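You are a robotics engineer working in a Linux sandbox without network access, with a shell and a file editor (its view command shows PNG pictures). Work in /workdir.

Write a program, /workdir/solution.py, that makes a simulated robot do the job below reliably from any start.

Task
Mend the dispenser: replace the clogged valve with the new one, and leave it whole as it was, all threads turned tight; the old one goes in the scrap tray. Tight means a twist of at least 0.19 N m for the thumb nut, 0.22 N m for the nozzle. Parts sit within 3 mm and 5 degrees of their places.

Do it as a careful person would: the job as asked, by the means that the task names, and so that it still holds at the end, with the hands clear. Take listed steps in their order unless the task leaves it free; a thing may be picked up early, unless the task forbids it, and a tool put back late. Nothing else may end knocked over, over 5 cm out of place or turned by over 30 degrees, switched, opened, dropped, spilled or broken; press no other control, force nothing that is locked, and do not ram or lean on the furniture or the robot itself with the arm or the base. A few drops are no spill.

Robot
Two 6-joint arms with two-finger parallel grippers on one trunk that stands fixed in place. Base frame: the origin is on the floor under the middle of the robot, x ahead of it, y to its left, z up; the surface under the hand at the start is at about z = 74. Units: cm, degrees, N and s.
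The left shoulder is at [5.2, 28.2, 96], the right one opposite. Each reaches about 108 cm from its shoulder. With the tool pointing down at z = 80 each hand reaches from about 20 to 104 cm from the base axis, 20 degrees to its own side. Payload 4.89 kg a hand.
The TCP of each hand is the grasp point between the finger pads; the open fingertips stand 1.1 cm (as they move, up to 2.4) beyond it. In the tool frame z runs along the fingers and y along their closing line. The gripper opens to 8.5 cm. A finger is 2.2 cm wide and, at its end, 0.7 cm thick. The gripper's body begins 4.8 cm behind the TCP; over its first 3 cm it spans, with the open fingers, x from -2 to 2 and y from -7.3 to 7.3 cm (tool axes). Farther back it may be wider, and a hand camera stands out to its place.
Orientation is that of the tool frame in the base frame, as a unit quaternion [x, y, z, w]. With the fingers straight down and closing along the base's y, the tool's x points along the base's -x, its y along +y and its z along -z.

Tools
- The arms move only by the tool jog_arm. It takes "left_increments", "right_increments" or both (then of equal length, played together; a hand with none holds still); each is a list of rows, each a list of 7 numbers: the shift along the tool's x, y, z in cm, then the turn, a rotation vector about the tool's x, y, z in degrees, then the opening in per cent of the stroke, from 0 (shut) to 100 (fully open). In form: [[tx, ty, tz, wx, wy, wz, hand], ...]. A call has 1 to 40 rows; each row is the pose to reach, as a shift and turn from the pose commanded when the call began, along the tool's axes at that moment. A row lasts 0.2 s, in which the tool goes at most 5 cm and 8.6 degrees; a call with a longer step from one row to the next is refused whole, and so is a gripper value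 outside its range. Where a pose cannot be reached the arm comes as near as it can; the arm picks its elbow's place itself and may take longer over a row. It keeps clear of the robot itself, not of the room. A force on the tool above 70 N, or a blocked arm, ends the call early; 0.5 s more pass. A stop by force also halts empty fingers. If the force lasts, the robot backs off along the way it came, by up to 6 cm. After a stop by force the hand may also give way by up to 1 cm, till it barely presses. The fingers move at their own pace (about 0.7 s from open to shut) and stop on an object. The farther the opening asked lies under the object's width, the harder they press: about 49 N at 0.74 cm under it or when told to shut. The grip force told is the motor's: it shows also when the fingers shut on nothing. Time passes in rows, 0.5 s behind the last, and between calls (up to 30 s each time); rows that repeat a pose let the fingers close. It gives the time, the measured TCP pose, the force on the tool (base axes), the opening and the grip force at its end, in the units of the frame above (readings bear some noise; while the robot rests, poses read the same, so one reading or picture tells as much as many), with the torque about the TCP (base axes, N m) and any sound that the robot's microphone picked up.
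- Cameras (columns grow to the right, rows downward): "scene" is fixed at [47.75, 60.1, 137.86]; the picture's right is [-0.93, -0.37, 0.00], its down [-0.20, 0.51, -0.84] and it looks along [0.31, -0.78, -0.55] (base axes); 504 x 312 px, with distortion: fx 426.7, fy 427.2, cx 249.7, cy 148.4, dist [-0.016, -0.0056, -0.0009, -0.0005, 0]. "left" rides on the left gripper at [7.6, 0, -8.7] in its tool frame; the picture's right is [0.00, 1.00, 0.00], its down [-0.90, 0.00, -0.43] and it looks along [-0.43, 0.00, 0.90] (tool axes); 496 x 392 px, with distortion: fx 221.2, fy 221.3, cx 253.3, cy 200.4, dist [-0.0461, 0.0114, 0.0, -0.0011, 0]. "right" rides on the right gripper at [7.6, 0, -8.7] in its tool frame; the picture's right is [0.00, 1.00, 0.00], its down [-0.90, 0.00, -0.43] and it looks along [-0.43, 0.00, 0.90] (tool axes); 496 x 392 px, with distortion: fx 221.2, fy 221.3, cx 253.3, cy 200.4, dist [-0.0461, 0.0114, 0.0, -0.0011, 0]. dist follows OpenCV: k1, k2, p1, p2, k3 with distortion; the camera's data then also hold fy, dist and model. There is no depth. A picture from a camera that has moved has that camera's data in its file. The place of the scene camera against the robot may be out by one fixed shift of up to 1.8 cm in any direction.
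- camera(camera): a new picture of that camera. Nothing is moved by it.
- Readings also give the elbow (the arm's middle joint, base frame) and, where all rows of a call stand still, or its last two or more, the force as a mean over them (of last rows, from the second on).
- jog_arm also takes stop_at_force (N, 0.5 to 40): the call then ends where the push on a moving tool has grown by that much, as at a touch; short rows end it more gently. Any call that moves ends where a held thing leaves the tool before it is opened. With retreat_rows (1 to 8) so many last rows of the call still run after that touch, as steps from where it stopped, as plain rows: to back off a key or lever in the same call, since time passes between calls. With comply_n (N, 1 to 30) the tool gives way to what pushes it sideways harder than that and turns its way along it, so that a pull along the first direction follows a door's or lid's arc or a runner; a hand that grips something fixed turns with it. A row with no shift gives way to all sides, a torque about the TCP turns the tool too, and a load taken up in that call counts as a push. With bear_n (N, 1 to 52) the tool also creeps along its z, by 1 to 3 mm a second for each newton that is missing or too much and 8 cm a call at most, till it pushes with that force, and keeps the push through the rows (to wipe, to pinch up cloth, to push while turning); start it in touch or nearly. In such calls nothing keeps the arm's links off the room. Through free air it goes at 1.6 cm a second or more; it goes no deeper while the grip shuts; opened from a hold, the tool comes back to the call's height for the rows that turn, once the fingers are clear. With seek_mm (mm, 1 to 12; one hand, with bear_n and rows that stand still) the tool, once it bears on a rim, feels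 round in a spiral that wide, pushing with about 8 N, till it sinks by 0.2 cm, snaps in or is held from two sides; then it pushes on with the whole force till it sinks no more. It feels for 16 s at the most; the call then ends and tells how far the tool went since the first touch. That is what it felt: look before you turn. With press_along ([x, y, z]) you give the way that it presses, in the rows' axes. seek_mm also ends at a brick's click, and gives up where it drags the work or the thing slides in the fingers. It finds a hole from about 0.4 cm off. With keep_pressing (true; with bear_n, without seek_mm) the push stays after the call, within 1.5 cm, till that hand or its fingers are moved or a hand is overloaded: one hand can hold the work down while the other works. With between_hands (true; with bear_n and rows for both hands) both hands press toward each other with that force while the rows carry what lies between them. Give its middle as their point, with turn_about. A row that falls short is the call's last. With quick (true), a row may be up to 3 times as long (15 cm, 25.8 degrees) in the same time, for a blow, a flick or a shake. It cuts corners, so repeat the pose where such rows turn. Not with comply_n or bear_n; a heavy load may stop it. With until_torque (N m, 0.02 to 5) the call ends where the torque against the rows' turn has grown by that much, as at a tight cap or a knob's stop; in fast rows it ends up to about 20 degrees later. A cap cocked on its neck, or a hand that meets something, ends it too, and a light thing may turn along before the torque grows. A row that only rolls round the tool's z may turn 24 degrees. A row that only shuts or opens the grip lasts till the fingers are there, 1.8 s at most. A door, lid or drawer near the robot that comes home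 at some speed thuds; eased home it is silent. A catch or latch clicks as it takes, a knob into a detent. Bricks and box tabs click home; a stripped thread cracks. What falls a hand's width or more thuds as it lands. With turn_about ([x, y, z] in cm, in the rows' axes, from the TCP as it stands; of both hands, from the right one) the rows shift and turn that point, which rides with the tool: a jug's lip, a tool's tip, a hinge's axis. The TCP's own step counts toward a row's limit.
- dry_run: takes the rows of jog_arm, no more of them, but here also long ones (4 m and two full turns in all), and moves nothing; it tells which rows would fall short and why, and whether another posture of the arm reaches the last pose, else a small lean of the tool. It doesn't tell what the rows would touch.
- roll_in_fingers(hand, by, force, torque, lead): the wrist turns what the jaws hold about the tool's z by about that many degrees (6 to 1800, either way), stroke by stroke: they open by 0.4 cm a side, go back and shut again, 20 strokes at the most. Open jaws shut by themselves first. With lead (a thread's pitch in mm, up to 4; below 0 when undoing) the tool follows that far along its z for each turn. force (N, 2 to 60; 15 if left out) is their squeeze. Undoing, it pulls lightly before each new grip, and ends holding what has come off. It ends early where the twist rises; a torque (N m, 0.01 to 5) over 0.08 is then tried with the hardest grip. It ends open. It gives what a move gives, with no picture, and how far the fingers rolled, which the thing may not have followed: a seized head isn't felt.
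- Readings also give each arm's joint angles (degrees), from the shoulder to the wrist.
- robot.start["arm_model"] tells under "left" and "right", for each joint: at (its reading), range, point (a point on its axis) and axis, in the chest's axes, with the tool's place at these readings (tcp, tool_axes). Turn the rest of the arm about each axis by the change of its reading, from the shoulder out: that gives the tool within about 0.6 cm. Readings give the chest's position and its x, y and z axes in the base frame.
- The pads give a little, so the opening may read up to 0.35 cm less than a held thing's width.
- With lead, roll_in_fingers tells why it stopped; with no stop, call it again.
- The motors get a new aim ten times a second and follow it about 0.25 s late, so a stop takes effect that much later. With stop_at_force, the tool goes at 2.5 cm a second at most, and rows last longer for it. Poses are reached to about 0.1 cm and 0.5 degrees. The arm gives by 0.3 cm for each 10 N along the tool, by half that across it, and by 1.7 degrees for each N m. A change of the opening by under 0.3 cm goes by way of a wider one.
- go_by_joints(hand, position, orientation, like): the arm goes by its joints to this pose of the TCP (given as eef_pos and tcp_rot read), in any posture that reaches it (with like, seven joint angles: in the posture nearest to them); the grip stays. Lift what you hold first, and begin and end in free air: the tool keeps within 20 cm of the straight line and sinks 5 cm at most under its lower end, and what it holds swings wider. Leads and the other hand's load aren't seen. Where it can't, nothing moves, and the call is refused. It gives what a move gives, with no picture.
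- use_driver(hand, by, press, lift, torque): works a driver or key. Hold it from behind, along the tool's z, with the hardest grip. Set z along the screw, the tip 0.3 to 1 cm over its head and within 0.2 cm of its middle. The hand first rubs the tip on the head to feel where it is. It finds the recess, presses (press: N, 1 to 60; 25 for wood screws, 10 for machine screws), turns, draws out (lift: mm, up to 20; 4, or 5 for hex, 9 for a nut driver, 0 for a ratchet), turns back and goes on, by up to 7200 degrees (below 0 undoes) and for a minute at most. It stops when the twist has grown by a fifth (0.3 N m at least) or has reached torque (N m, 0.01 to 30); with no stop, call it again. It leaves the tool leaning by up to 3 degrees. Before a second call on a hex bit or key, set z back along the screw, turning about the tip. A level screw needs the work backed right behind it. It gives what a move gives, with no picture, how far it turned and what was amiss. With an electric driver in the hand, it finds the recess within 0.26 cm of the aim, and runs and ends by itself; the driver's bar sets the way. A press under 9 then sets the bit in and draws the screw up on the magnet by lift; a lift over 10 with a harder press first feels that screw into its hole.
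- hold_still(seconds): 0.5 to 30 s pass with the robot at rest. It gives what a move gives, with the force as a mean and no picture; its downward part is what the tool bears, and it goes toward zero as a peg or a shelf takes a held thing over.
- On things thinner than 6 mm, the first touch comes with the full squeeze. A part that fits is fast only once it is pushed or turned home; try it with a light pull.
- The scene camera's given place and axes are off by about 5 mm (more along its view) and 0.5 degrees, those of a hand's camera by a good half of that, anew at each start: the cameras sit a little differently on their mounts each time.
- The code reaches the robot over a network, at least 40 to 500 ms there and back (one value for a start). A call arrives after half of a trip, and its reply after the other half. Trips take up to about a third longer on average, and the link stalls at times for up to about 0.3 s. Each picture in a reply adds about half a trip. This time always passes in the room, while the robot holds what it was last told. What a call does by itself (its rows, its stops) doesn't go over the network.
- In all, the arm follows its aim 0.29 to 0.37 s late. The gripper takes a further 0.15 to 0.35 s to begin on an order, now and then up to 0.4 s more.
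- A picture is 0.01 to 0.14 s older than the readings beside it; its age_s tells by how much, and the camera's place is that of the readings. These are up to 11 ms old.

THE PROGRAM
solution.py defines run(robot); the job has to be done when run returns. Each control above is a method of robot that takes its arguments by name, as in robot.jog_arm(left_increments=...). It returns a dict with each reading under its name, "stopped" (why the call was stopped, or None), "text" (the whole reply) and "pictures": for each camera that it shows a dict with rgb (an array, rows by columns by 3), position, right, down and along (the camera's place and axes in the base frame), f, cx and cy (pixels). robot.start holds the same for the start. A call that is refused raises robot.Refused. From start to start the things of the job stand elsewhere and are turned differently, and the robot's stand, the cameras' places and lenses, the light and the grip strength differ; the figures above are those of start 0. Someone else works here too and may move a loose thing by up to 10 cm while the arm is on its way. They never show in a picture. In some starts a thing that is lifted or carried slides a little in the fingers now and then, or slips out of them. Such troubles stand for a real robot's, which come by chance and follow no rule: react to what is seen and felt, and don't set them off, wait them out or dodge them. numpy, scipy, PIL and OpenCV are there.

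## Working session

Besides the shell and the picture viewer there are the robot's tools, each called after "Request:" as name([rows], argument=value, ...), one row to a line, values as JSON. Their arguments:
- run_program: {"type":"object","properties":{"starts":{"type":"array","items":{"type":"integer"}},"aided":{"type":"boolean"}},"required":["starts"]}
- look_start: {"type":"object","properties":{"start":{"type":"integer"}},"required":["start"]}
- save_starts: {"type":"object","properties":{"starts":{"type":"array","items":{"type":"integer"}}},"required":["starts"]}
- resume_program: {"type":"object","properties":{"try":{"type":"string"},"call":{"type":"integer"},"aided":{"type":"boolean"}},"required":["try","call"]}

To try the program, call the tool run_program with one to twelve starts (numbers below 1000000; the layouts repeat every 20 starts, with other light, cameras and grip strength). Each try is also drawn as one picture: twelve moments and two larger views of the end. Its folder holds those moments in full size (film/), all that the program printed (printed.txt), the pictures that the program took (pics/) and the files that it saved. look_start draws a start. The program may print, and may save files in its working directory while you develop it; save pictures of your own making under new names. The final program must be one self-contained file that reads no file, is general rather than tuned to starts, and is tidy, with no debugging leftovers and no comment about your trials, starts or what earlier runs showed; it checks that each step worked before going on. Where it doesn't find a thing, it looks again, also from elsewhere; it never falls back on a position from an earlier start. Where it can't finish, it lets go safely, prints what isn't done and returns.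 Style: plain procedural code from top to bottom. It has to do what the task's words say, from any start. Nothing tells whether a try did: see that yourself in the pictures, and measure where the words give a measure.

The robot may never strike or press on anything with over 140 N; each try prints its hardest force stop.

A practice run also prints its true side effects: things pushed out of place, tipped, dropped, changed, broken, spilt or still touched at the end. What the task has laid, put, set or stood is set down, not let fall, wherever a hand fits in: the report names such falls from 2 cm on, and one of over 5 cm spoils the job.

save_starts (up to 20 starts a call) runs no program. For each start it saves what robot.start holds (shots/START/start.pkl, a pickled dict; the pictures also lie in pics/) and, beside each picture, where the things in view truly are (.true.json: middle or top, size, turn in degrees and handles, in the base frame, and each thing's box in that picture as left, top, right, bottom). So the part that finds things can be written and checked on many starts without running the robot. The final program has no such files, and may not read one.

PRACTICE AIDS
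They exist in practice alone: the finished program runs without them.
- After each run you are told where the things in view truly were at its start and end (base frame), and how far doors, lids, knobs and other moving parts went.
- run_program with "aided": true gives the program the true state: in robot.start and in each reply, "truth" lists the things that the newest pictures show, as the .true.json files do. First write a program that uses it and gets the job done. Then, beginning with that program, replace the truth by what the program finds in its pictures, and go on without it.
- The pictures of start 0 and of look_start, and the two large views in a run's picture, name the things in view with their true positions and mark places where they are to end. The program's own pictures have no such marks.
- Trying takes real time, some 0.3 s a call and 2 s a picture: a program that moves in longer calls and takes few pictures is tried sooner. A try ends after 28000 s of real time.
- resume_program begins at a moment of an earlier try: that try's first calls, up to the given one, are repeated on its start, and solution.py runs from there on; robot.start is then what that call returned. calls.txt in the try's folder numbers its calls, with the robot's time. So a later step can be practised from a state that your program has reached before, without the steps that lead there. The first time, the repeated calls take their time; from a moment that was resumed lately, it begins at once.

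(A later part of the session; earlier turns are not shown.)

```bash
cd /workdir && sed -n 830,1230p solution.py
```

```text
def is_seated(part):
    """Looks at a slant whether the part is on its pin and down on its seat."""
    seat = home_pose(part)
    for side in (90, -90):
        yaw = job.heading - side
        view = peer(seat[:3] - [*(5 * direction(yaw)), 0], yaw, 9)
        pose, value = refine([view], part, seat, np.array([0, 0, 0.5, 0, 0]))
        if value > 0.35 and abs(pose[2] - seat[2]) < 0.28:
            return True
    return False


def find_clogged_socket():
    """The clogged valve is the brown one of the two; the water valve is blue."""
    top = job.table + OLD_VALVE['seat'] + OLD_VALVE['height']
    ring = 0.7 * direction(np.arange(0, 360, 30)).T
    rings = [np.column_stack([on_axis(at) + ring, np.full(len(ring), top)]) for at in (-SOCKET_AT, SOCKET_AT)]
    for yaw in (job.heading - 90, job.heading - 45, job.heading - 135):
        view = peer(np.array([*job.centre, top]), yaw, 11)
        first, second = (np.median(sample(view.redness, project(view, points))) for points in rings)
        if abs(first - second) > 0.25:
            return SOCKET_AT * np.sign(second - first)
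    raise Unfinished('the clogged valve could not be told from the water valve')


# ---------------------------------------------------------------- threads

def roll_limit(way):
    """The yaw at which the wrist's roll ends: way 1 undoes a thread, -1 does it up."""
    return 166 * way - job.now['left_joint angles'][0]


def rolled(yaw, z, pace=23):
    """Aims that roll the hand on the spot to that yaw and height."""
    goal = np.array([*job.aim[:2], z, yaw, 0])
    return list(np.linspace(job.aim, goal, int(np.ceil(abs(yaw - job.aim[3]) / pace + 0.01)) + 1)[1:])


def regrip(part, yaw, z, squeeze):
    """Lets go of a part that is on its thread, rolls to that yaw and takes hold again."""
    way = rolled(yaw, z)
    aims = [job.aim] * 2 + way + way[-1:] * 4
    play(aims, [part.width + 1] * (len(aims) - 2) + [max(0, part.width - squeeze)] * 2)


def turn(part, yaw, pace=23, **options):
    """Turns the part along its thread to that yaw, and tells if the torque stopped it."""
    return play(rolled(yaw, job.aim[2] + part.pitch * (yaw - job.aim[3]) / 360, pace), **options)


def comes_free():
    """Tells by a light pull whether the part is off its thread."""
    z = tcp()[2]
    play([job.aim + 0.15 * UP] + [job.aim + 0.3 * UP] * 4)
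    return job.now['left_wrist_force'][2] > -3 and tcp()[2] - z > 0.15


def unscrew(part):
    z = job.aim[2]
    end = z + home_pose(part, part.thread - 0.05)[2] - part.pose[2]
    for stroke in range(12):
        if comes_free():
            set_fingers(0)
            return
        regrip(part, roll_limit(-1), min(z + 0.92 * stroke * part.pitch, end), 0.8 if stroke else OPEN)
        turn(part, roll_limit(1))
    raise Mishap('it does not come off its thread')


def start_thread(part):
    """Turns the held part forward with a light push, until a pull shows that the thread has taken."""
    z = job.aim[2]
    for attempt in range(3):
        play(rolled(job.aim[3], z - 0.1 * (attempt + 1)))
        turn(part, roll_limit(-1), until_torque=0.15)
        play(rolled(job.aim[3], z - 0.1 - part.pitch))
        if not comes_free():
            return
        play(rolled(roll_limit(1), job.aim[2]), until_torque=0.15)
    raise Mishap('its thread does not take')


def takes_twist(part, z):
    """Turns the part on slowly with the hardest grip, and tells if it then stands against well over its twist."""
    regrip(part, max(job.aim[3], roll_limit(-1) + 60), z, OPEN)
    if not turn(part, job.aim[3] - 52, 1.5, until_torque=1.75 * part.twist):
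        return False
    turn(part, job.aim[3] - 6, 1.5)
    return job.now['left_ft_torque'][2] > 1.3 * part.twist


def tighten(part, z):
    """Runs the part down with a lighter grip until it meets its seat, then gives it its twist."""
    for _ in range(12):
        regrip(part, roll_limit(1), z, 0.6)
        if turn(part, roll_limit(-1), 12, until_torque=0.1) and (takes_twist(part, z) or takes_twist(part, z)):
            return
    part.doubtful = True
    raise Mishap('it does not get tight')


# ---------------------------------------------------------------- picking and placing

def choose_grip(part, yaw):
    """The best grip that has room: its aim, the span between the fingers, their opening and the lean for setting down.

    A part that has toppled is best taken so that leaning the hand stands it up again. Where there is no room
    for a proper grip, any grip will do to take the part to a bare place first.
    """
    azimuth, tilt = part.pose[3:]
    frame, leans = attitude(part.pose), np.arange(-30, 31, 5)
    centre = part.pose[:3]
    point = centre + frame[:, 2] * (part.grip - part.height / 2)
    top = max((centre + frame[:, 2] * (height - part.height / 2))[2] for height in part.band)
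    around, along = yaw + np.arange(0, 360, 15), [azimuth, azimuth + 180]
    if not part.round:
        ways = [(point + shift * frame[:, 0], part.width, along, leans, False, 25 * abs(shift))
                for shift in (0, 3, -3, 6, -6)]
    elif is_upright(part):
        ways = [(point, part.width, around, leans, False, 0)]
    else:
        lying = tilt < 172
        ways = [(point, part.width, around if not lying else along, leans, False, 100)]
        if lying:
            ways.append((centre, part.height, [azimuth + 90, azimuth - 90], leans, False, 150))
        if part is not job.old_valve:
            ways.append((point, part.width, around if not lying else along[1:], (-30, -25, -20, -15), True, 0))
    grips = []
    for point, span, yaws, leans, righting, cost in ways:
        aims = aims_at(point, [0, 0, tip_length(span) - 0.85], yaws, leans)
        costs = cost + abs(aims[:, 4] + 20 * righting) + abs(aims[:, 3] - yaw) / 30
        spare = top + point[2] - centre[2] - (frame[2, 2] * (part.grip - part.height / 2) if span == part.width else 0)
        spare = min(spare - 0.3 - (point[2] - 0.85), 1.2)
        for slack, extra in ((1.6, 0), (0.7, 20)):
            total, aim = roomiest(aims, costs + extra, hand_points(span + slack, span), spare, part)
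            if aim is not None:
                lean = min(70, aim[4] + tilt) if righting else aim[4]
                if not part.round:
                    lean -= tilt * np.cos(np.radians(aim[3] - azimuth))
                grips.append(SimpleNamespace(cost=total, aim=aim, span=span, opening=span + slack, lean=lean,
                                             proper=cost == 0))
    if not grips:
        raise Mishap('there is no room to take hold of it')
    return min(grips, key=lambda grip: grip.cost)


def pick(part):
    """Takes the part from where it is, off its thread and pin if it is on them."""
    on_pin = is_on_pin(part)
    yaw = job.aim[3] if part.pitch or part.name == 'diffuser' else job.heading - 180
    grip = choose_grip(part, yaw)
    if not part.fitted:
        travel(grip.aim + 7 * UP, OPEN)
        view = look()
        if not on_pin and not confirm(part, view):
            raise Mishap('it is not where it was')
        if on_pin:
            part.pose[:2] = part.home
        grip = choose_grip(part, grip.aim[3])
    travel(grip.aim, grip.opening)
    if feel(grip.aim[2], 5, 0.45):
        raise Mishap('the fingers met something')
    set_fingers(0)
    if abs(job.now['left_finger_gap'] - grip.span) > 0.35:
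        set_fingers(grip.opening)
        raise Mishap('the fingers did not close on it')
    part.fitted = False
    part.span, part.lean = grip.span, grip.lean
    part.offset = (part.pose[:3] - grip.aim[:3]) @ tool_frame(grip.aim)
    part.body = (surface(part, part.pose) - grip.aim[:3]) @ tool_frame(grip.aim)
    part.steady, part.doubtful = is_upright(part) and not part.doubtful, False
    straight = abs(grip.lean) < (16 if part is job.new_valve else 3)
    part.ready = part is job.old_valve or part.steady and grip.proper and straight
    if on_pin and part.pitch:
        unscrew(part)
    job.held = part
    clear = job.table + part.pin + 0.3 + part.offset[2] + part.height / 2 if on_pin else job.aim[2] + 0.8
    if feel(clear, 10, 0.45):
        let_go()
        raise Mishap('it does not lift')


def lower_and_release(part, aim):
    """Carries the part over the aim, lowers it until it is borne, and opens the fingers."""
    travel(aim + 2 * UP)
    if not feel(aim[2] - 8, 3) or tcp()[2] > aim[2] + 1:
        raise Mishap('it did not meet its support where it should')
    place = tcp() + tool_axes() @ part.offset
    part.pose = np.array([*place[:2], job.table + part.height / 2, job.aim[3], 0])
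    let_go()


def set_aside(part):
    """Sets the held part down on a bare place, upright if the grip allows."""
    steep = abs(part.lean) > 32
    plate = rectangle(job.plate_spot, (17, 5.5), job.heading) if job.plate.fitted else None
    points = np.vstack([hand_points(part.span), hand_points(part.span + 1.2)])
    for spot in free_spots(tcp(), 5.5 if part.steady else 6.5, 0 if part.round else 12, plate):
        yaws = job.aim[3] + np.arange(0, 360, 15) if part.round else [job.heading, job.heading + 180]
        if steep:
            yaws = bearing(spot) + np.array([90, 80, 70, 60])
        aims = aims_at(np.array([*spot, job.table]), part.offset, yaws, [part.lean])
        if len(aims):
            aims[:, 2] = lowest(np.full(GRID.shape[:2], job.table), aims, points)
        cost, aim = roomiest(aims, abs(aims[:, 3] - (yaws[0] if steep else job.aim[3])) / 30, points, 0.15)
        if cost < 30:
            job.bad_spots.append(spot)
            lower_and_release(part, aim)
            job.bad_spots.pop()
            part.lost = not part.steady or not confirm(part, peer(part.pose[:3], job.aim[3], 14))
            return
    raise Unfinished(f'there is no room to set the {part.name} down')


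def is_tray_in_place():
    pose = job.tray.pose
    return pose is not None and confirm(job.tray, peer(pose[:3], bearing(pose), 17))


def scrap(part):
    """Sets the held valve down in the tray, where the tray is seen to be now."""
    if not is_tray_in_place():
        set_aside(part)
        search(job.tray)
        return
    floor = np.array([*job.tray.pose[:2], job.table + TRAY_FLOOR])
    aims = aims_at(floor, part.offset, job.aim[3] + np.arange(0, 360, 15), part.lean + np.arange(-25, 26, 5))
    points = np.vstack([hand_points(part.span), hand_points(part.span + 1.2)])
    if len(aims):
        aims[:, 2] = lowest(np.full(GRID.shape[:2], floor[2]), aims, points)
    aim = roomiest(aims, abs(aims[:, 3] - job.aim[3]) / 30 + abs(aims[:, 4] - part.lean), points, 0.15)[1]
    if aim is None:
        raise Unfinished('the scrap tray is out of reach')
    lower_and_release(part, aim)
    part.lost = True


def fit(part):
    """Puts the held part onto its pin or into its socket, and tightens it if it has a thread."""
    goal = home_pose(part, part.thread)
    across = [job.heading - 180, job.heading]
    yaws = job.aim[3] + np.arange(0, 360, 15) if part.seat == NUT['seat'] else across
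    aims = aims_at(goal, part.offset, yaws, [part.lean if part is job.new_valve else 0])
    if not len(aims):
        part.ready = False
        return
    aim = aims[abs(aims[:, 3] - job.aim[3]).argmin()]
    travel(aim)
    if part.pitch:
        play([job.aim] + rolled(roll_limit(1), job.aim[2]))
    for attempt in range(4):
        if not feel(aim[2] - 1, 5):
            raise Mishap('it did not meet its seat')
        if tcp()[2] < aim[2] + (0.75 if attempt or not part.pitch else 0.45):
            break
        play([job.aim] * 2, bear_n=6, seek_mm=4)
        play([job.aim + 0.2 * UP])
    else:
        raise Mishap('it does not go onto its place')
    part.pose = goal
    if part.pitch:
        start_thread(part)
        job.held = None
        tighten(part, aim[2] - part.thread + 0.15)
    job.held = None
    set_fingers(part.span + 1.2)
    part.pose = home_pose(part)
    part.fitted = is_seated(part)
    part.lost = not part.fitted


def is_aside(part):
    return is_upright(part) and part.pose[2] - part.height / 2 < job.table + 0.3 and apart(part.pose, job.centre) > 6


def is_scrapped(part):
    """Tells whether the valve is in the tray; one that fell in gets one more try at being set down properly."""
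    if not is_tray_in_place():
        search(job.tray)
    inside = (part.pose[:3] - job.tray.pose[:3]) @ attitude(job.tray.pose)
    fell, part.fell = part.fell, False
    return bool(np.all(abs(inside) < [4.8, 3.8, 1.6])) and not fell


def is_fitted(part):
    return part.fitted


def bring(part, place, arrived):
    """Picks and places the part until it is seen to have arrived, and finds it again whenever it gets away."""
    trouble, misses = 'it would not stay', []
    for _ in range(20):
        try:
            if job.held:
                set_aside(part)
            elif part.lost:
                search(part, ruled_out=[pose for pose in misses if sum(apart(pose, other) < 1 for other in misses) > 2])
            elif arrived(part):
                return
            else:
                pick(part)
                if part.ready:
                    place(part)
        except Mishap as mishap:
            trouble, part.steady = mishap, False
            if not job.held:
                misses += [] if part.pose is None else [part.pose]
                part.lost, part.fitted = True, False
                set_fingers(min(OPEN, job.now['left_finger_gap'] + 1.2))
    raise Unfinished(f'the {part.name} could not be handled: {trouble}')


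# ---------------------------------------------------------------- the job

def begin(robot):
    vars(job).clear()
    job.robot, job.now, job.held, job.gap = robot, robot.start, None, OPEN
    job.aim, job.frame = measured_aim(), tool_axes()
    joints = np.array(robot.start['arm_model']['left']['point'])
    job.base, job.shoulder = joints[:2] @ robot.start['chest axes'] + robot.start['chest position']
    job.table, job.mount, job.shift, job.cast, job.centre = 74.0, np.zeros(6), np.zeros(3), None, None
    job.bare, job.backdrop = np.zeros(GRID.shape[:2], bool), np.zeros(GRID.shape[:2], np.float32)
    job.parts = [new_thing(kind) for kind in (NOZZLE, DIFFUSER, NUT, NUT, PLATE, OLD_VALVE, NEW_VALVE)]
    job.plate, job.old_valve, job.new_valve = job.parts[4:]
    job.tray, job.kept_valves, job.bad_spots = new_thing(TRAY), [], []


def clear_right_arm():
    start = job.robot.start
    shift = (np.array([42, -58, 115]) - start['right_eef_pos']) @ Rotation.from_quat(start['right_tcp_rot']).as_matrix()
    shares = np.linspace(0, 1, int(np.linalg.norm(shift) / 3) + 2)[1:]
    job.now = job.robot.jog_arm(right_increments=[[*map(float, shift * share), 0, 0, 0, 100] for share in shares])


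def note_dispenser():
    for part, at in zip(job.parts, (0, 0, STUD_AT, -STUD_AT, 0)):
        part.home, part.fitted = on_axis(at), True
        part.pose = home_pose(part)
    job.kept_valves = [on_axis(at) for at in (-SOCKET_AT, SOCKET_AT)]


def take_stock():
    clear_right_arm()
    views = survey()
    map_table(views)
    note_dispenser()
    touch_table()
    calibrate()
    note_dispenser()
    search(job.tray, views)
    search(job.new_valve, views)
    job.plate_spot = free_spots(job.centre, 5.5, 12)[0]


def take_apart():
    for part in job.parts[:5]:
        bring(part, set_aside, is_aside)


def scrap_old_valve():
    at = find_clogged_socket()
    job.old_valve.home = job.new_valve.home = on_axis(at)
    job.old_valve.pose, job.old_valve.fitted = home_pose(job.old_valve), True
    job.kept_valves = [on_axis(-at)]
    bring(job.old_valve, scrap, is_scrapped)


def put_together():
    for part in [job.new_valve, *job.parts[4::-1]]:
        bring(part, fit, is_fitted)


def withdraw():
    """Sets down what the hand still holds, and lifts the open hand clear."""
    if job.held:
        try:
            set_aside(job.held)
        except (Mishap, Unfinished, job.robot.Refused):
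            if job.held:
                feel(job.table, 3)
                let_go()
    glide([np.array([*job.aim[:2], max(job.aim[2], job.table + 24), *job.aim[3:]])])
    set_fingers(OPEN)


def run(robot):
    begin(robot)
    steps = [(take_stock, 'finding the things'), (take_apart, 'taking the dispenser apart'),
             (scrap_old_valve, 'putting the clogged valve in the scrap tray'),
             (put_together, 'fitting the new valve and putting the dispenser together')]
    try:
        while steps:
            steps[0][0]()
            steps.pop(0)
        print('The valve is replaced, and the dispenser is whole and tight.')
    except (Mishap, Unfinished, robot.Refused) as trouble:
        print(f'Stopped, since {trouble}. Not done: {"; ".join(text for _, text in steps)}.')
    try:
        withdraw()
    except (Mishap, robot.Refused) as trouble:
```

Request:
run_program(starts=[200,201,202,203,204,205,206,207,208,209,210,211])

```text
start 200: the program ran to its end; ended at 911 s after 287 calls; force stops 0; side effects: none; picture: runs/026_start200/film.png
truly, at the start (base frame, cm): new valve middle [93.3, 17.0, 76.1], turned 40.0 degrees; clamp plate middle [73.0, 0.0, 82.0], turned -90.0 degrees; thumb nut middle [73.0, 6.4, 83.1], turned -90.0 degrees; thumb nut middle [73.0, -6.4, 83.1], turned -90.0 degrees; nozzle middle [73.0, 0.0, 85.3], turned -90.0 degrees; scrap top [82.8, -15.6, 74.4], turned -55.0 degrees; green plug middle [56.5, -43.1, 74.9], turned 0.0 degrees; brown plug middle [63.0, -43.1, 74.9], turned 0.0 degrees; red plug middle [69.5, -43.1, 74.9], turned 0.0 degrees
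truly, at the end (base frame, cm): clamp plate middle [73.0, -0.1, 82.0], turned -90.0 degrees; thumb nut middle [73.0, 6.4, 83.1], turned -177.0 degrees; thumb nut middle [73.0, -6.4, 83.1], turned 53.0 degrees; nozzle middle [73.0, 0.0, 85.3], turned -45.0 degrees; clogged valve middle [83.8, -16.4, 76.5], turned -29.0 degrees; scrap top [82.8, -15.6, 74.4], turned -55.0 degrees; scrap tray middle [82.8, -15.6, 75.4], turned -55.0 degrees; leaflet middle [104.1, -10.1, 87.3], turned -99.0 degrees; green plug middle [56.5, -43.1, 74.9], turned 0.0 degrees
The valve is replaced, and the dispenser is whole and tight.

start 201: the program ran to its end; ended at 973 s after 312 calls; force stops 0; side effects: none; picture: runs/026_start201/film.png
truly, at the start (base frame, cm): new valve middle [73.2, 25.3, 76.1], turned -159.0 degrees; clamp plate middle [73.0, 5.0, 82.0], turned -90.0 degrees; thumb nut middle [73.0, 11.4, 83.1], turned -90.0 degrees; thumb nut middle [73.0, -1.4, 83.1], turned -90.0 degrees; nozzle middle [73.0, 5.0, 85.3], turned -90.0 degrees; scrap top [85.1, -6.3, 74.4], turned -124.0 degrees; green plug middle [56.5, -38.1, 74.9], turned 0.0 degrees; brown plug middle [63.0, -38.1, 74.9], turned 0.0 degrees; red plug middle [69.5, -38.1, 74.9], turned 0.0 degrees
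truly, at the end (base frame, cm): clamp plate middle [72.9, 4.9, 82.0], turned -90.0 degrees; thumb nut middle [73.0, 11.4, 83.1], turned -173.0 degrees; thumb nut middle [73.0, -1.4, 83.1], turned -164.0 degrees; nozzle middle [73.0, 5.0, 85.3], turned -38.0 degrees; clogged valve middle [85.5, -6.7, 76.5], turned -24.0 degrees; scrap top [85.1, -6.3, 74.4], turned -124.0 degrees; scrap tray middle [85.1, -6.3, 75.4], turned -124.0 degrees; leaflet middle [105.3, -7.4, 87.3], turned -88.0 degrees
The valve is replaced, and the dispenser is whole and tight.

start 202: the program ran to its end; ended at 900 s after 278 calls; force stops 0; side effects: none; picture: runs/026_start202/film.png
truly, at the start (base frame, cm): new valve middle [73.7, 30.2, 76.1], turned -32.0 degrees; clamp plate middle [68.0, 10.0, 82.0], turned -90.0 degrees; thumb nut middle [68.0, 16.4, 83.1], turned -90.0 degrees; thumb nut middle [68.0, 3.6, 83.1], turned -90.0 degrees; nozzle middle [68.0, 10.0, 85.3], turned -90.0 degrees; scrap top [62.4, -7.9, 74.4], turned -110.0 degrees; red plug middle [64.5, -33.1, 74.9], turned 0.0 degrees; yellow plug middle [71.0, -33.1, 74.9], turned 0.0 degrees; brown plug middle [58.0, -33.1, 74.9], turned 0.0 degrees; scrap tray middle [62.4, -7.9, 75.4], turned -110.0 degrees; green plug middle [51.5, -33.1, 74.9], turned 0.0 degrees; leaflet middle [96.9, -1.1, 87.3], turned -81.0 degrees
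truly, at the end (base frame, cm): clamp plate middle [67.9, 10.1, 82.0], turned -90.0 degrees; thumb nut middle [68.0, 16.4, 83.1], turned -153.0 degrees; thumb nut middle [68.0, 3.6, 83.1], turned -168.0 degrees; nozzle middle [68.0, 10.0, 85.3], turned -33.0 degrees; clogged valve middle [62.6, -7.8, 76.5], turned -33.0 degrees; scrap top [62.4, -7.9, 74.4], turned -110.0 degrees; scrap tray middle [62.4, -7.9, 75.4], turned -110.0 degrees; leaflet middle [96.9, -1.1, 87.3], turned -81.0 degrees
The valve is replaced, and the dispenser is whole and tight.

start 203: the program ran to its end; ended at 1111 s after 353 calls; force stops 0; side effects: none; picture: runs/026_start203/film.png
truly, at the start (base frame, cm): new valve middle [72.5, 14.6, 76.1], turned -50.0 degrees; clamp plate middle [73.0, 0.0, 82.0], turned -90.0 degrees; thumb nut middle [73.0, 6.4, 83.1], turned -90.0 degrees; thumb nut middle [73.0, -6.4, 83.1], turned -90.0 degrees; nozzle middle [73.0, 0.0, 85.3], turned -90.0 degrees; scrap top [79.6, -22.0, 74.4], turned -73.0 degrees
truly, at the end (base frame, cm): clamp plate middle [73.0, 0.0, 82.0], turned -90.0 degrees; thumb nut middle [73.0, 6.4, 83.1], turned 154.0 degrees; thumb nut middle [73.0, -6.4, 83.1], turned -154.0 degrees; nozzle middle [73.0, 0.0, 85.3], turned -60.0 degrees; clogged valve middle [80.5, -22.6, 76.5], turned -34.0 degrees; scrap top [79.7, -22.0, 74.4], turned -73.0 degrees; scrap tray middle [79.7, -22.0, 75.4], turned -73.0 degrees; leaflet middle [100.0, 5.7, 87.3], turned -86.0 degrees; green plug middle [56.5, -43.1, 74.9], turned 0.0 degrees
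The valve is replaced, and the dispenser is whole and tight.

start 204: the program ran to its end; ended at 925 s after 283 calls; force stops 0; side effects: none; picture: runs/026_start204/film.png
truly, at the start (base frame, cm): new valve middle [82.0, 18.3, 76.1], turned -61.0 degrees; clamp plate middle [73.0, 10.0, 82.0], turned -90.0 degrees; thumb nut middle [73.0, 16.4, 83.1], turned -90.0 degrees; thumb nut middle [73.0, 3.6, 83.1], turned -90.0 degrees; nozzle middle [73.0, 10.0, 85.3], turned -90.0 degrees; scrap top [73.1, -8.5, 74.4], turned 80.0 degrees; green plug middle [56.5, -33.1, 74.9], turned 0.0 degrees; brown plug middle [63.0, -33.1, 74.9], turned 0.0 degrees; scrap tray middle [73.1, -8.5, 75.4], turned 80.0 degrees; red plug middle [69.5, -33.1, 74.9], turned 0.0 degrees
truly, at the end (base frame, cm): clamp plate middle [73.0, 10.0, 82.0], turned -90.0 degrees; thumb nut middle [73.0, 16.4, 83.1], turned -168.0 degrees; thumb nut middle [73.0, 3.6, 83.1], turned -177.0 degrees; nozzle middle [73.0, 10.0, 85.3], turned -54.0 degrees; clogged valve middle [73.2, -8.4, 76.5], turned -29.0 degrees; scrap top [73.1, -8.5, 74.4], turned 80.0 degrees; scrap tray middle [73.1, -8.5, 75.4], turned 80.0 degrees; leaflet middle [103.9, 11.7, 87.3], turned -98.0 degrees
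The valve is replaced, and the dispenser is whole and tight.

start 205: the program ran to its end; ended at 907 s after 288 calls; force stops 0; side effects: none; picture: runs/026_start205/film.png
truly, at the start (base frame, cm): new valve middle [87.0, 24.2, 76.1], turned 4.0 degrees; clamp plate middle [78.0, 10.0, 82.0], turned -90.0 degrees; thumb nut middle [78.0, 16.4, 83.1], turned -90.0 degrees; thumb nut middle [78.0, 3.6, 83.1], turned -90.0 degrees; nozzle middle [78.0, 10.0, 85.3], turned -90.0 degrees; scrap top [86.3, -12.3, 74.4], turned -86.0 degrees; green plug middle [61.5, -33.1, 74.9], turned 0.0 degrees; brown plug middle [68.0, -33.1, 74.9], turned 0.0 degrees
truly, at the end (base frame, cm): water valve middle [78.0, 6.8, 79.5], turned -90.0 degrees; clamp plate middle [78.0, 9.9, 82.0], turned -90.0 degrees; thumb nut middle [78.0, 16.4, 83.1], turned -154.0 degrees; thumb nut middle [78.0, 3.6, 83.1], turned -177.0 degrees; nozzle middle [78.0, 10.0, 85.3], turned -38.0 degrees; clogged valve middle [87.3, -12.9, 76.5], turned -28.0 degrees; scrap top [86.3, -12.3, 74.4], turned -86.0 degrees; scrap tray middle [86.3, -12.3, 75.4], turned -86.0 degrees; leaflet middle [107.9, 2.0, 87.3], turned -104.0 degrees
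The valve is replaced, and the dispenser is whole and tight.

start 206: the program ran to its end; ended at 857 s after 275 calls; force stops 0; side effects: none; picture: runs/026_start206/film.png
truly, at the start (base frame, cm): new valve middle [77.2, -4.7, 76.1], turned -179.0 degrees; clamp plate middle [68.0, 5.0, 82.0], turned -90.0 degrees; thumb nut middle [68.0, 11.4, 83.1], turned -90.0 degrees; thumb nut middle [68.0, -1.4, 83.1], turned -90.0 degrees; nozzle middle [68.0, 5.0, 85.3], turned -90.0 degrees; scrap top [73.3, -19.1, 74.4], turned -96.0 degrees; scrap tray middle [73.3, -19.1, 75.4], turned -96.0 degrees; brown plug middle [58.0, -38.1, 74.9], turned 0.0 degrees; green plug middle [51.5, -38.1, 74.9], turned 0.0 degrees; red plug middle [64.5, -38.1, 74.9], turned 0.0 degrees; yellow plug middle [71.0, -38.1, 74.9], turned 0.0 degrees
truly, at the end (base frame, cm): clamp plate middle [67.9, 5.1, 82.0], turned -90.0 degrees; thumb nut middle [68.0, 11.4, 83.1], turned -171.0 degrees; thumb nut middle [68.0, -1.4, 83.1], turned 173.0 degrees; nozzle middle [68.0, 5.0, 85.3], turned -58.0 degrees; clogged valve middle [73.3, -19.0, 76.5], turned -35.0 degrees; scrap top [73.3, -19.1, 74.4], turned -96.0 degrees; scrap tray middle [73.3, -19.1, 75.4], turned -96.0 degrees; leaflet middle [95.7, -5.3, 87.3], turned -88.0 degrees
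The valve is replaced, and the dispenser is whole and tight.

start 207: the program ran to its end; ended at 850 s after 281 calls; force stops 0; side effects: none; picture: runs/026_start207/film.png
truly, at the start (base frame, cm): new valve middle [63.6, 19.9, 76.1], turned 138.0 degrees; clamp plate middle [68.0, 0.0, 82.0], turned -90.0 degrees; thumb nut middle [68.0, 6.4, 83.1], turned -90.0 degrees; thumb nut middle [68.0, -6.4, 83.1], turned -90.0 degrees; nozzle middle [68.0, 0.0, 85.3], turned -90.0 degrees; scrap top [72.5, -23.5, 74.4], turned -88.0 degrees; scrap tray middle [72.5, -23.5, 75.4], turned -88.0 degrees; green plug middle [51.5, -43.1, 74.9], turned 0.0 degrees; brown plug middle [58.0, -43.1, 74.9], turned 0.0 degrees; red plug middle [64.5, -43.1, 74.9], turned 0.0 degrees
truly, at the end (base frame, cm): clamp plate middle [68.1, 0.0, 82.0], turned -90.0 degrees; thumb nut middle [68.0, 6.4, 83.1], turned -178.0 degrees; thumb nut middle [68.0, -6.4, 83.1], turned 148.0 degrees; nozzle middle [68.0, 0.0, 85.3], turned -76.0 degrees; clogged valve middle [73.0, -24.0, 76.5], turned -37.0 degrees; scrap top [72.5, -23.5, 74.4], turned -88.0 degrees; scrap tray middle [72.5, -23.5, 75.4], turned -88.0 degrees; leaflet middle [95.6, 1.3, 87.3], turned -79.0 degrees; green plug middle [51.5, -43.1, 74.9], turned 0.0 degrees
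The valve is replaced, and the dispenser is whole and tight.

start 208: the program ran to its end; ended at 958 s after 278 calls; force stops 0; side effects: none; picture: runs/026_start208/film.png
truly, at the start (base frame, cm): new valve middle [69.6, 31.9, 76.1], turned -78.0 degrees; clamp plate middle [68.0, 10.0, 82.0], turned -90.0 degrees; thumb nut middle [68.0, 16.4, 83.1], turned -90.0 degrees; thumb nut middle [68.0, 3.6, 83.1], turned -90.0 degrees; nozzle middle [68.0, 10.0, 85.3], turned -90.0 degrees; scrap top [66.6, -9.7, 74.4], turned -66.0 degrees; scrap tray middle [66.6, -9.7, 75.4], turned -66.0 degrees; brown plug middle [58.0, -33.1, 74.9], turned 0.0 degrees; green plug middle [51.5, -33.1, 74.9], turned 0.0 degrees; red plug middle [64.5, -33.1, 74.9], turned 0.0 degrees; yellow plug middle [71.0, -33.1, 74.9], turned 0.0 degrees
truly, at the end (base frame, cm): clamp plate middle [68.0, 10.0, 82.0], turned -90.0 degrees; thumb nut middle [68.0, 16.4, 83.1], turned -154.0 degrees; thumb nut middle [68.0, 3.6, 83.1], turned 166.0 degrees; nozzle middle [68.0, 10.0, 85.3], turned -40.0 degrees; clogged valve middle [66.9, -9.7, 76.5], turned -48.0 degrees; scrap top [66.6, -9.7, 74.4], turned -66.0 degrees; scrap tray middle [66.6, -9.7, 75.4], turned -66.0 degrees; leaflet middle [94.0, -0.6, 87.3], turned -99.0 degrees
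The valve is replaced, and the dispenser is whole and tight.

start 209: the program ran to its end; ended at 927 s after 280 calls; force stops 0; side effects: none; picture: runs/026_start209/film.png
truly, at the start (base frame, cm): new valve middle [77.4, 4.5, 76.1], turned -78.0 degrees; clamp plate middle [68.0, 0.0, 82.0], turned -90.0 degrees; thumb nut middle [68.0, 6.4, 83.1], turned -90.0 degrees; thumb nut middle [68.0, -6.4, 83.1], turned -90.0 degrees; nozzle middle [68.0, 0.0, 85.3], turned -90.0 degrees; scrap top [69.8, -18.6, 74.4], turned -87.0 degrees; scrap tray middle [69.8, -18.6, 75.4], turned -87.0 degrees; brown plug middle [58.0, -43.1, 74.9], turned 0.0 degrees; green plug middle [51.5, -43.1, 74.9], turned 0.0 degrees; red plug middle [64.5, -43.1, 74.9], turned 0.0 degrees; yellow plug middle [71.0, -43.1, 74.9], turned 0.0 degrees
truly, at the end (base frame, cm): clamp plate middle [68.0, 0.0, 82.0], turned -90.0 degrees; thumb nut middle [68.0, 6.4, 83.1], turned 169.0 degrees; thumb nut middle [68.0, -6.4, 83.1], turned 156.0 degrees; nozzle middle [68.0, 0.0, 85.3], turned -62.0 degrees; clogged valve middle [69.8, -18.6, 76.5], turned -35.0 degrees; scrap top [69.8, -18.6, 74.4], turned -87.0 degrees; scrap tray middle [69.8, -18.6, 75.4], turned -87.0 degrees; leaflet middle [97.9, 2.2, 87.3], turned -81.0 degrees; green plug middle [51.5, -43.1, 74.9], turned 0.0 degrees
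The valve is replaced, and the dispenser is whole and tight.

start 210: the program ran to its end; ended at 633 s after 221 calls; force stops 0; side effects: dh nut1 on the floor; picture: runs/026_start210/film.png
truly, at the start (base frame, cm): new valve middle [74.4, 18.0, 76.1], turned 9.0 degrees; clamp plate middle [78.0, 5.0, 82.0], turned -90.0 degrees; thumb nut middle [78.0, 11.4, 83.1], turned -90.0 degrees; thumb nut middle [78.0, -1.4, 83.1], turned -90.0 degrees; nozzle middle [78.0, 5.0, 85.3], turned -90.0 degrees; scrap top [85.0, -14.7, 74.4], turned -78.0 degrees; green plug middle [61.5, -38.1, 74.9], turned 0.0 degrees; brown plug middle [68.0, -38.1, 74.9], turned 0.0 degrees; red plug middle [74.5, -38.1, 74.9], turned 0.0 degrees; yellow plug middle [81.0, -38.1, 74.9], turned 0.0 degrees; scrap tray middle [85.0, -14.7, 75.4], turned -78.0 degrees
truly, at the end (base frame, cm): clamp plate middle [78.1, 5.0, 82.0], turned -90.0 degrees; diffuser middle [67.6, 22.6, 74.9], turned -90.0 degrees; thumb nut middle [68.9, 15.2, 74.7], turned 56.0 degrees; thumb nut middle [34.0, 44.7, 1.3], turned -41.0 degrees; nozzle middle [78.0, 25.2, 76.9], turned -172.0 degrees; clogged valve middle [85.7, -15.3, 76.5], turned -28.0 degrees; scrap top [85.0, -14.7, 74.4], turned -78.0 degrees; leaflet middle [109.4, 1.8, 87.3], turned -84.0 degrees
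Stopped, since the thumb nut was not found. Not done: fitting the new valve and putting the dispenser together.

start 211: the program ran to its end; ended at 854 s after 278 calls; force stops 0; side effects: none; picture: runs/026_start211/film.png
truly, at the start (base frame, cm): new valve middle [78.6, -1.2, 76.1], turned -120.0 degrees; clamp plate middle [63.0, 0.0, 82.0], turned -90.0 degrees; thumb nut middle [63.0, 6.4, 83.1], turned -90.0 degrees; thumb nut middle [63.0, -6.4, 83.1], turned -90.0 degrees; nozzle middle [63.0, 0.0, 85.3], turned -90.0 degrees; scrap top [64.2, -20.9, 74.4], turned -96.0 degrees; scrap tray middle [64.2, -20.9, 75.4], turned -96.0 degrees; brown plug middle [53.0, -43.1, 74.9], turned 0.0 degrees; green plug middle [46.5, -43.1, 74.9], turned 0.0 degrees; red plug middle [59.5, -43.1, 74.9], turned 0.0 degrees
truly, at the end (base frame, cm): clamp plate middle [63.0, 0.0, 82.0], turned -90.0 degrees; thumb nut middle [63.0, 6.4, 83.1], turned -164.0 degrees; thumb nut middle [63.0, -6.4, 83.1], turned 157.0 degrees; nozzle middle [63.0, 0.0, 85.3], turned -61.0 degrees; clogged valve middle [64.2, -20.8, 76.5], turned -28.0 degrees; scrap top [64.2, -20.9, 74.4], turned -96.0 degrees; scrap tray middle [64.2, -20.9, 75.4], turned -96.0 degrees; leaflet middle [94.6, -4.2, 87.3], turned -96.0 degrees; green plug middle [46.5, -43.1, 74.9], turned 0.0 degrees; brown plug middle [53.0, -43.1, 74.9], turned 0.0 degrees
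The valve is replaced, and the dispenser is whole and tight.
```

```bash
cd /workdir && ls runs/026_start210 runs/026_start210/pics | head -120 && cat runs/026_start210/calls.txt | cut -c1-220 | sed -n 150,225p
```

```text
runs/026_start210:
calls.txt
film
film.png
pics
printed.txt
solution.py

runs/026_start210/pics:
000_left.json
000_left.png
000_right.json
000_right.png
000_scene.json
000_scene.png
004_left.json
004_left.png
006_left.json
006_left.png
013_left.json
013_left.png
016_left.json
016_left.png
018_left.json
018_left.png
021_left.json
021_left.png
023_left.json
023_left.png
026_left.json
026_left.png
028_left.json
028_left.png
031_left.json
031_left.png
034_left.json
034_left.png
036_left.json
036_left.png
039_left.json
039_left.png
068_left.json
068_left.png
079_left.json
079_left.png
119_left.json
119_left.png
121_left.json
121_left.png
123_left.json
123_left.png
125_left.json
125_left.png
163_left.json
163_left.png
173_left.json
173_left.png
176_left.json
176_left.png
178_left.json
178_left.png
184_left.json
184_left.png
190_left.json
190_left.png
192_left.json
192_left.png
194_left.json
194_left.png
196_left.json
196_left.png
198_left.json
198_left.png
201_left.json
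201_left.png
210_left.json
210_left.png
213_left.json
213_left.png
222_left.json
222_left.png
225_left.json
225_left.png
232_left.json
232_left.png
234_left.json
234_left.png
236_left.json
236_left.png
238_left.json
238_left.png
241_left.json
241_left.png
249_left.json
249_left.png
251_left.json
251_left.png
253_left.json
253_left.png
256_left.json
256_left.png
258_left.json
258_left.png
260_left.json
260_left.png
262_left.json
262_left.png
150 469.3 s jog_arm
151 472.3 s jog_arm
152 472.5 s camera
153 476.6 s jog_arm
154 476.8 s camera
155 480.0 s jog_arm
156 480.2 s camera
157 483.0 s jog_arm
158 483.3 s camera
159 487.4 s jog_arm
160 487.6 s camera
161 492.4 s jog_arm
162 492.6 s camera
163 495.3 s jog_arm
164 498.1 s jog_arm
165 500.1 s jog_arm
166 501.3 s jog_arm
167 505.4 s jog_arm
168 508.9 s jog_arm
169 510.7 s jog_arm
170 515.6 s jog_arm
171 515.8 s camera
172 521.5 s jog_arm
173 521.7 s camera
174 525.3 s jog_arm
175 529.1 s jog_arm
176 531.6 s jog_arm
177 532.8 s jog_arm
178 536.7 s jog_arm
179 541.3 s jog_arm
180 543.3 s jog_arm
181 548.0 s jog_arm
182 548.1 s camera
183 551.9 s jog_arm
184 552.1 s camera
185 554.7 s jog_arm
186 558.5 s jog_arm
187 560.5 s jog_arm
188 562.5 s jog_arm
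189 564.4 s jog_arm
190 567.4 s jog_arm
191 567.5 s camera
192 571.5 s jog_arm
193 571.7 s camera
194 575.6 s jog_arm
195 575.8 s camera
196 579.6 s jog_arm
197 579.8 s camera
198 584.5 s jog_arm
199 584.7 s camera
200 587.2 s jog_arm
201 591.0 s jog_arm
202 592.8 s jog_arm
203 594.0 s jog_arm
204 597.0 s jog_arm
205 598.4 s jog_arm
206 601.2 s jog_arm
207 601.4 s camera
208 604.5 s jog_arm
209 604.7 s camera
210 610.9 s jog_arm
211 611.1 s camera
212 617.4 s jog_arm
213 617.6 s camera
214 620.9 s jog_arm
215 621.0 s camera
216 625.7 s jog_arm
217 625.9 s camera
218 629.3 s jog_arm
219 629.5 s camera
220 631.6 s jog_arm
221 633.0 s jog_arm
```

View /workdir/runs/026_start210/film.png

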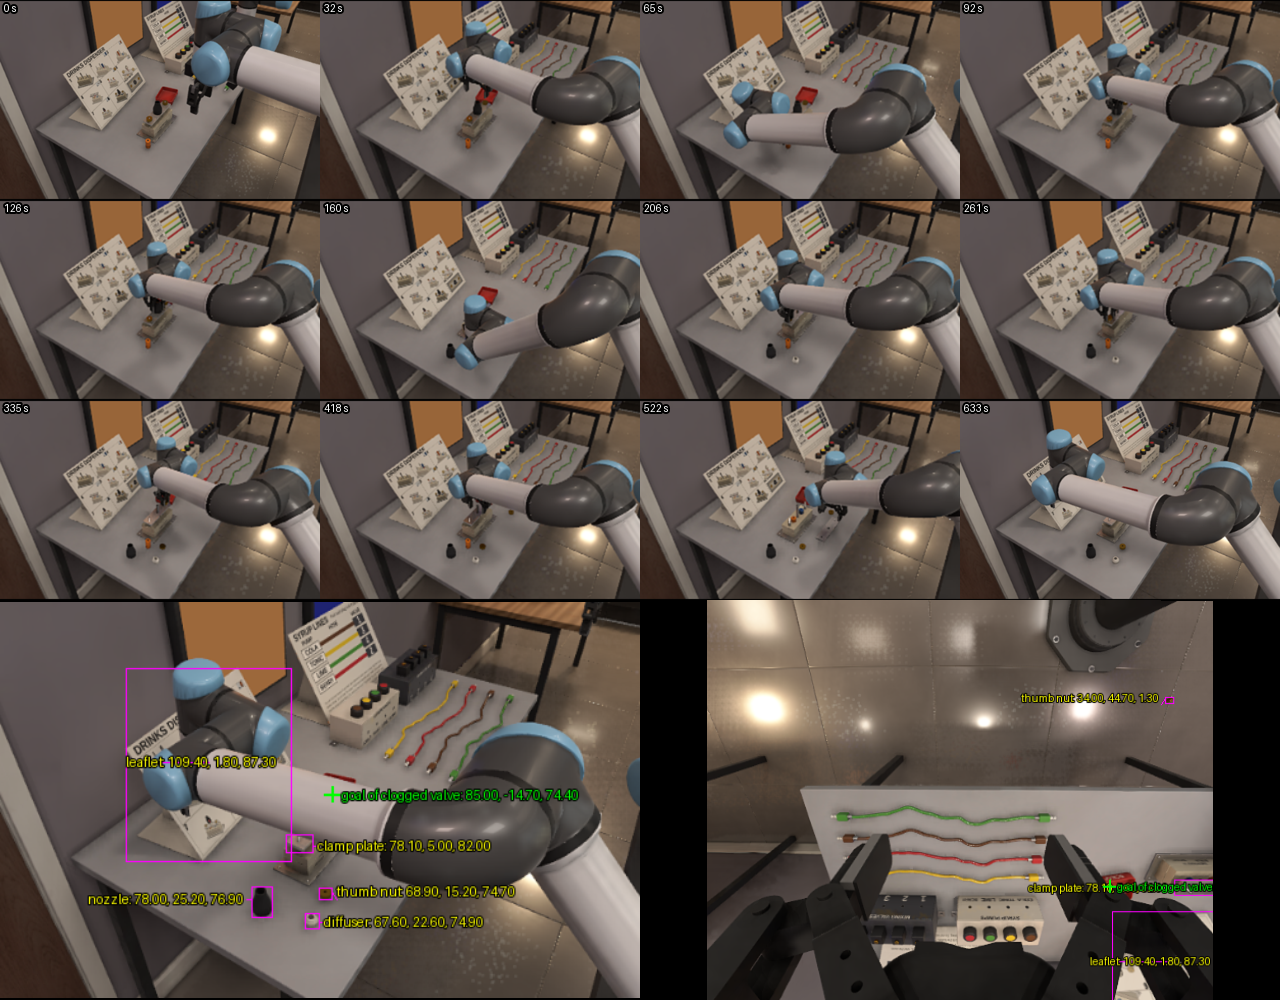

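```bash
cd /workdir && python3 - <<'E'
from PIL import Image, ImageDraw
import glob
fs=sorted(glob.glob('runs/026_start210/pics/*_left.png'))[-16:]
W=Image.new('RGB',(496*4,392*4))
for i,f in enumerate(fs):
    im=Image.open(f).convert('RGB'); ImageDraw.Draw(im).text((5,5),f[-12:],fill=(255,255,0))
    W.paste(im,(496*(i%4),392*(i//4)))
W.save('/tmp/m210.png')
E
cat dev/wrap.py dev/mk.sh; cat runs/026_start210/calls.txt | cut -c1-220 | sed -n 120,150p
```

```text
# ======== practice wrapper
import pickle, sys, time, traceback
np.set_printoptions(suppress=True, precision=2, linewidth=200)
dbg = SimpleNamespace(limit=9, n=0, truth=[], last={}, t0=time.time())
def log(*a):
    with open('log.txt', 'a') as f: print(*a, file=f)
def where():
    f, names = sys._getframe(2), []
    while f and f.f_code.co_name != 'run':
        if f.f_code.co_name not in ('play', 'traced', '<listcomp>', '<genexpr>', 'call', '_play', 'fall'): names.append(f.f_code.co_name)
        f = f.f_back
    names = [n for n in names if n not in ('bring', 'take_stock', 'take_apart', 'put_together', 'scrap_old_valve', '_run', 'glide')]
    return '<'.join(names[:3])
def true_of(name, near):
    c = [t for t in dbg.truth if t['name'] == name]
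    return min(c, key=lambda t: np.linalg.norm(np.array(t['centre']) - near[:3])) if c else None
def short(t): return t and '%s %s y%s t%s' % (t['name'], t['centre'], t['yaw'], t['tilt'])
class Proxy:
    def __init__(s, r): s.r, s.start, s.Refused = r, r.start, r.Refused
    def __getattr__(s, name):
        def call(**kw):
            r = getattr(s.r, name)(**kw); dbg.n += 1; dbg.truth = r.get('truth', [])
            if name == 'camera':
                state = {k: v for k, v in vars(job).items() if k in ('table', 'mount', 'shift', 'cast', 'centre', 'heading')}
                pickle.dump(dict(pic=r['pictures']['left'], truth=dbg.truth, tcp=tcp(), axes=tool_axes(), held=bool(job.held), state=state, poses=[p.pose for p in job.parts] + [job.tray.pose]),
                            open('s%03d_%s.pkl' % (dbg.n, where().replace('<', '-').replace('_', '')), 'wb'))
                log(dbg.n, 'PIC', where())
            elif 'left_eef_pos' in r:
                p = np.array(r['left_eef_pos']); a = Rotation.from_quat(r['left_tcp_rot']).as_matrix(); j = r['left_joint angles']; e = ''
                if job.held:
                    t = true_of(job.held.name, p)
                    if t: e = 'INHAND %s t%s' % (a.T @ (np.array(t['centre']) - p) - job.held.offset, t['tilt'])
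                extra = [l[:110] for l in r['text'].split('\n') if l and not l.startswith(('left_', 'right_', 't:', 'chest', 'left joints', 'right joints', 'stopped'))]
                log(dbg.n, where(), r['t'], p, 'y%.0f l%.0f j7 %.0f' % (angle_of(a[:, 1]) - 90, np.degrees(np.arctan2(a[2, 0], -a[2, 2])), j[6]), 'F', r['left_wrist_force'], 'T', r['left_ft_torque'][2], 'g', r['left_finger_gap'],
                    (r['stopped'] or '').replace('stopped in ', 'STOP ').replace('(left hand)', '')[:50], extra or '', e)
            for t in dbg.truth:
                if t['name'] in ('scrap tray', 'leaflet', 'water valve') or 'plug' in t['name']:
                    c = np.array(t['centre'])
                    if t['name'] in dbg.last and np.linalg.norm(c - dbg.last[t['name']]) > .15: log('   MOVED', short(t), dbg.last[t['name']])
                    dbg.last[t['name']] = c
            return r
        return call
def trace(name, show):
    inner = globals()[name]
    def traced(*a, **k):
        out = inner(*a, **k); text = show(out, *a)
        if text: log('   ' + text)
        return out
    globals()[name] = traced
def _mishap(s, text):
    Exception.__init__(s, text); log('   MISHAP', text); dbg.mishaps = getattr(dbg, 'mishaps', 0) + 1
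    if dbg.mishaps == dbg.limit: raise Unfinished('too many mishaps for practice')
Mishap.__init__ = _mishap
Unfinished.__init__ = lambda s, text: (Exception.__init__(s, text), log('   UNFINISHED', text))[0]
trace('identify', lambda o, views, th, g: 'IDENT %s %s %.2f | %s' % (th.name, o[0], o[1], short(true_of(th.name, o[0]))))
_examine = examine
def examine(th, g):
    pickle.dump(dict(name=th.name, guess=g, home=th.home), open('g%03d.pkl' % dbg.n, 'wb')); return _examine(th, g)
_refine = refine
def refine(*a):
    dbg.fit = _refine(*a); return dbg.fit
trace('likely_poses', lambda o, v, th, p: 'LIKELY %s %s' % (th.name, ' '.join('%.2f%s' % (val, q.round(0).astype(int)) for val, q in o[:3])))
trace('confirm', lambda o, th, v: 'CONFIRM %s %s %s %.2f | %s' % (o, th.name, th.pose, dbg.fit[1], short(true_of(th.name, th.pose))))
trace('is_seated', lambda o, th: 'SEATED %s %s dz %.2f %.2f | %s' % (o, th.name, dbg.fit[0][2] - th.pose[2], dbg.fit[1], short(true_of(th.name, th.pose))))
trace('choose_grip', lambda o, th, y: 'GRIP %s %s open %.1f down %.0f %s' % (th.name, o.aim, o.opening, o.lean, o.proper))
trace('calibrate', lambda o: 'CALIB table %.2f mount %s %s D %s %.2f | %s' % (job.table, job.mount[:3], np.degrees(job.mount[3:]), job.centre, job.heading, short(true_of('nozzle', np.r_[job.centre, 85]))))
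trace('tighten', lambda o, th, z: 'TIGHT %s' % short(true_of(th.name, th.pose)))
_run = run
def run(robot):
    try: _run(Proxy(robot))
    except Exception: log('   CRASH', traceback.format_exc()); print(traceback.format_exc()[-600:])
    log('   END real %.0f cpu %.0f' % (time.time() - dbg.t0, time.process_time()))
trace('takes_twist', lambda o, th, z: 'TWIST %s %s T %.2f grip %.0f' % (o, th.name, job.now['left_ft_torque'][2], job.now['left_finger_force']))
#!/bin/bash
cd /workdir; cat dev/sol.py dev/wrap.py "$@" > solution.py; python3 -m py_compile solution.py && echo ok
120 391.8 s jog_arm
121 393.6 s jog_arm
122 395.0 s jog_arm
123 396.4 s jog_arm
124 400.6 s jog_arm
125 403.2 s jog_arm
126 405.1 s jog_arm
127 407.7 s jog_arm
128 407.8 s camera
129 417.5 s jog_arm
130 419.1 s jog_arm
131 421.7 s jog_arm
132 424.9 s jog_arm
133 429.5 s jog_arm
134 432.0 s jog_arm
135 434.1 s jog_arm
136 436.6 s jog_arm
137 436.8 s camera
138 441.6 s jog_arm
139 441.8 s camera
140 445.2 s jog_arm
141 445.4 s camera
142 451.4 s jog_arm
143 453.6 s jog_arm
144 455.4 s jog_arm
145 457.4 s jog_arm
146 461.7 s jog_arm
147 461.9 s camera
148 464.9 s jog_arm
149 467.5 s jog_arm
150 469.3 s jog_arm
```

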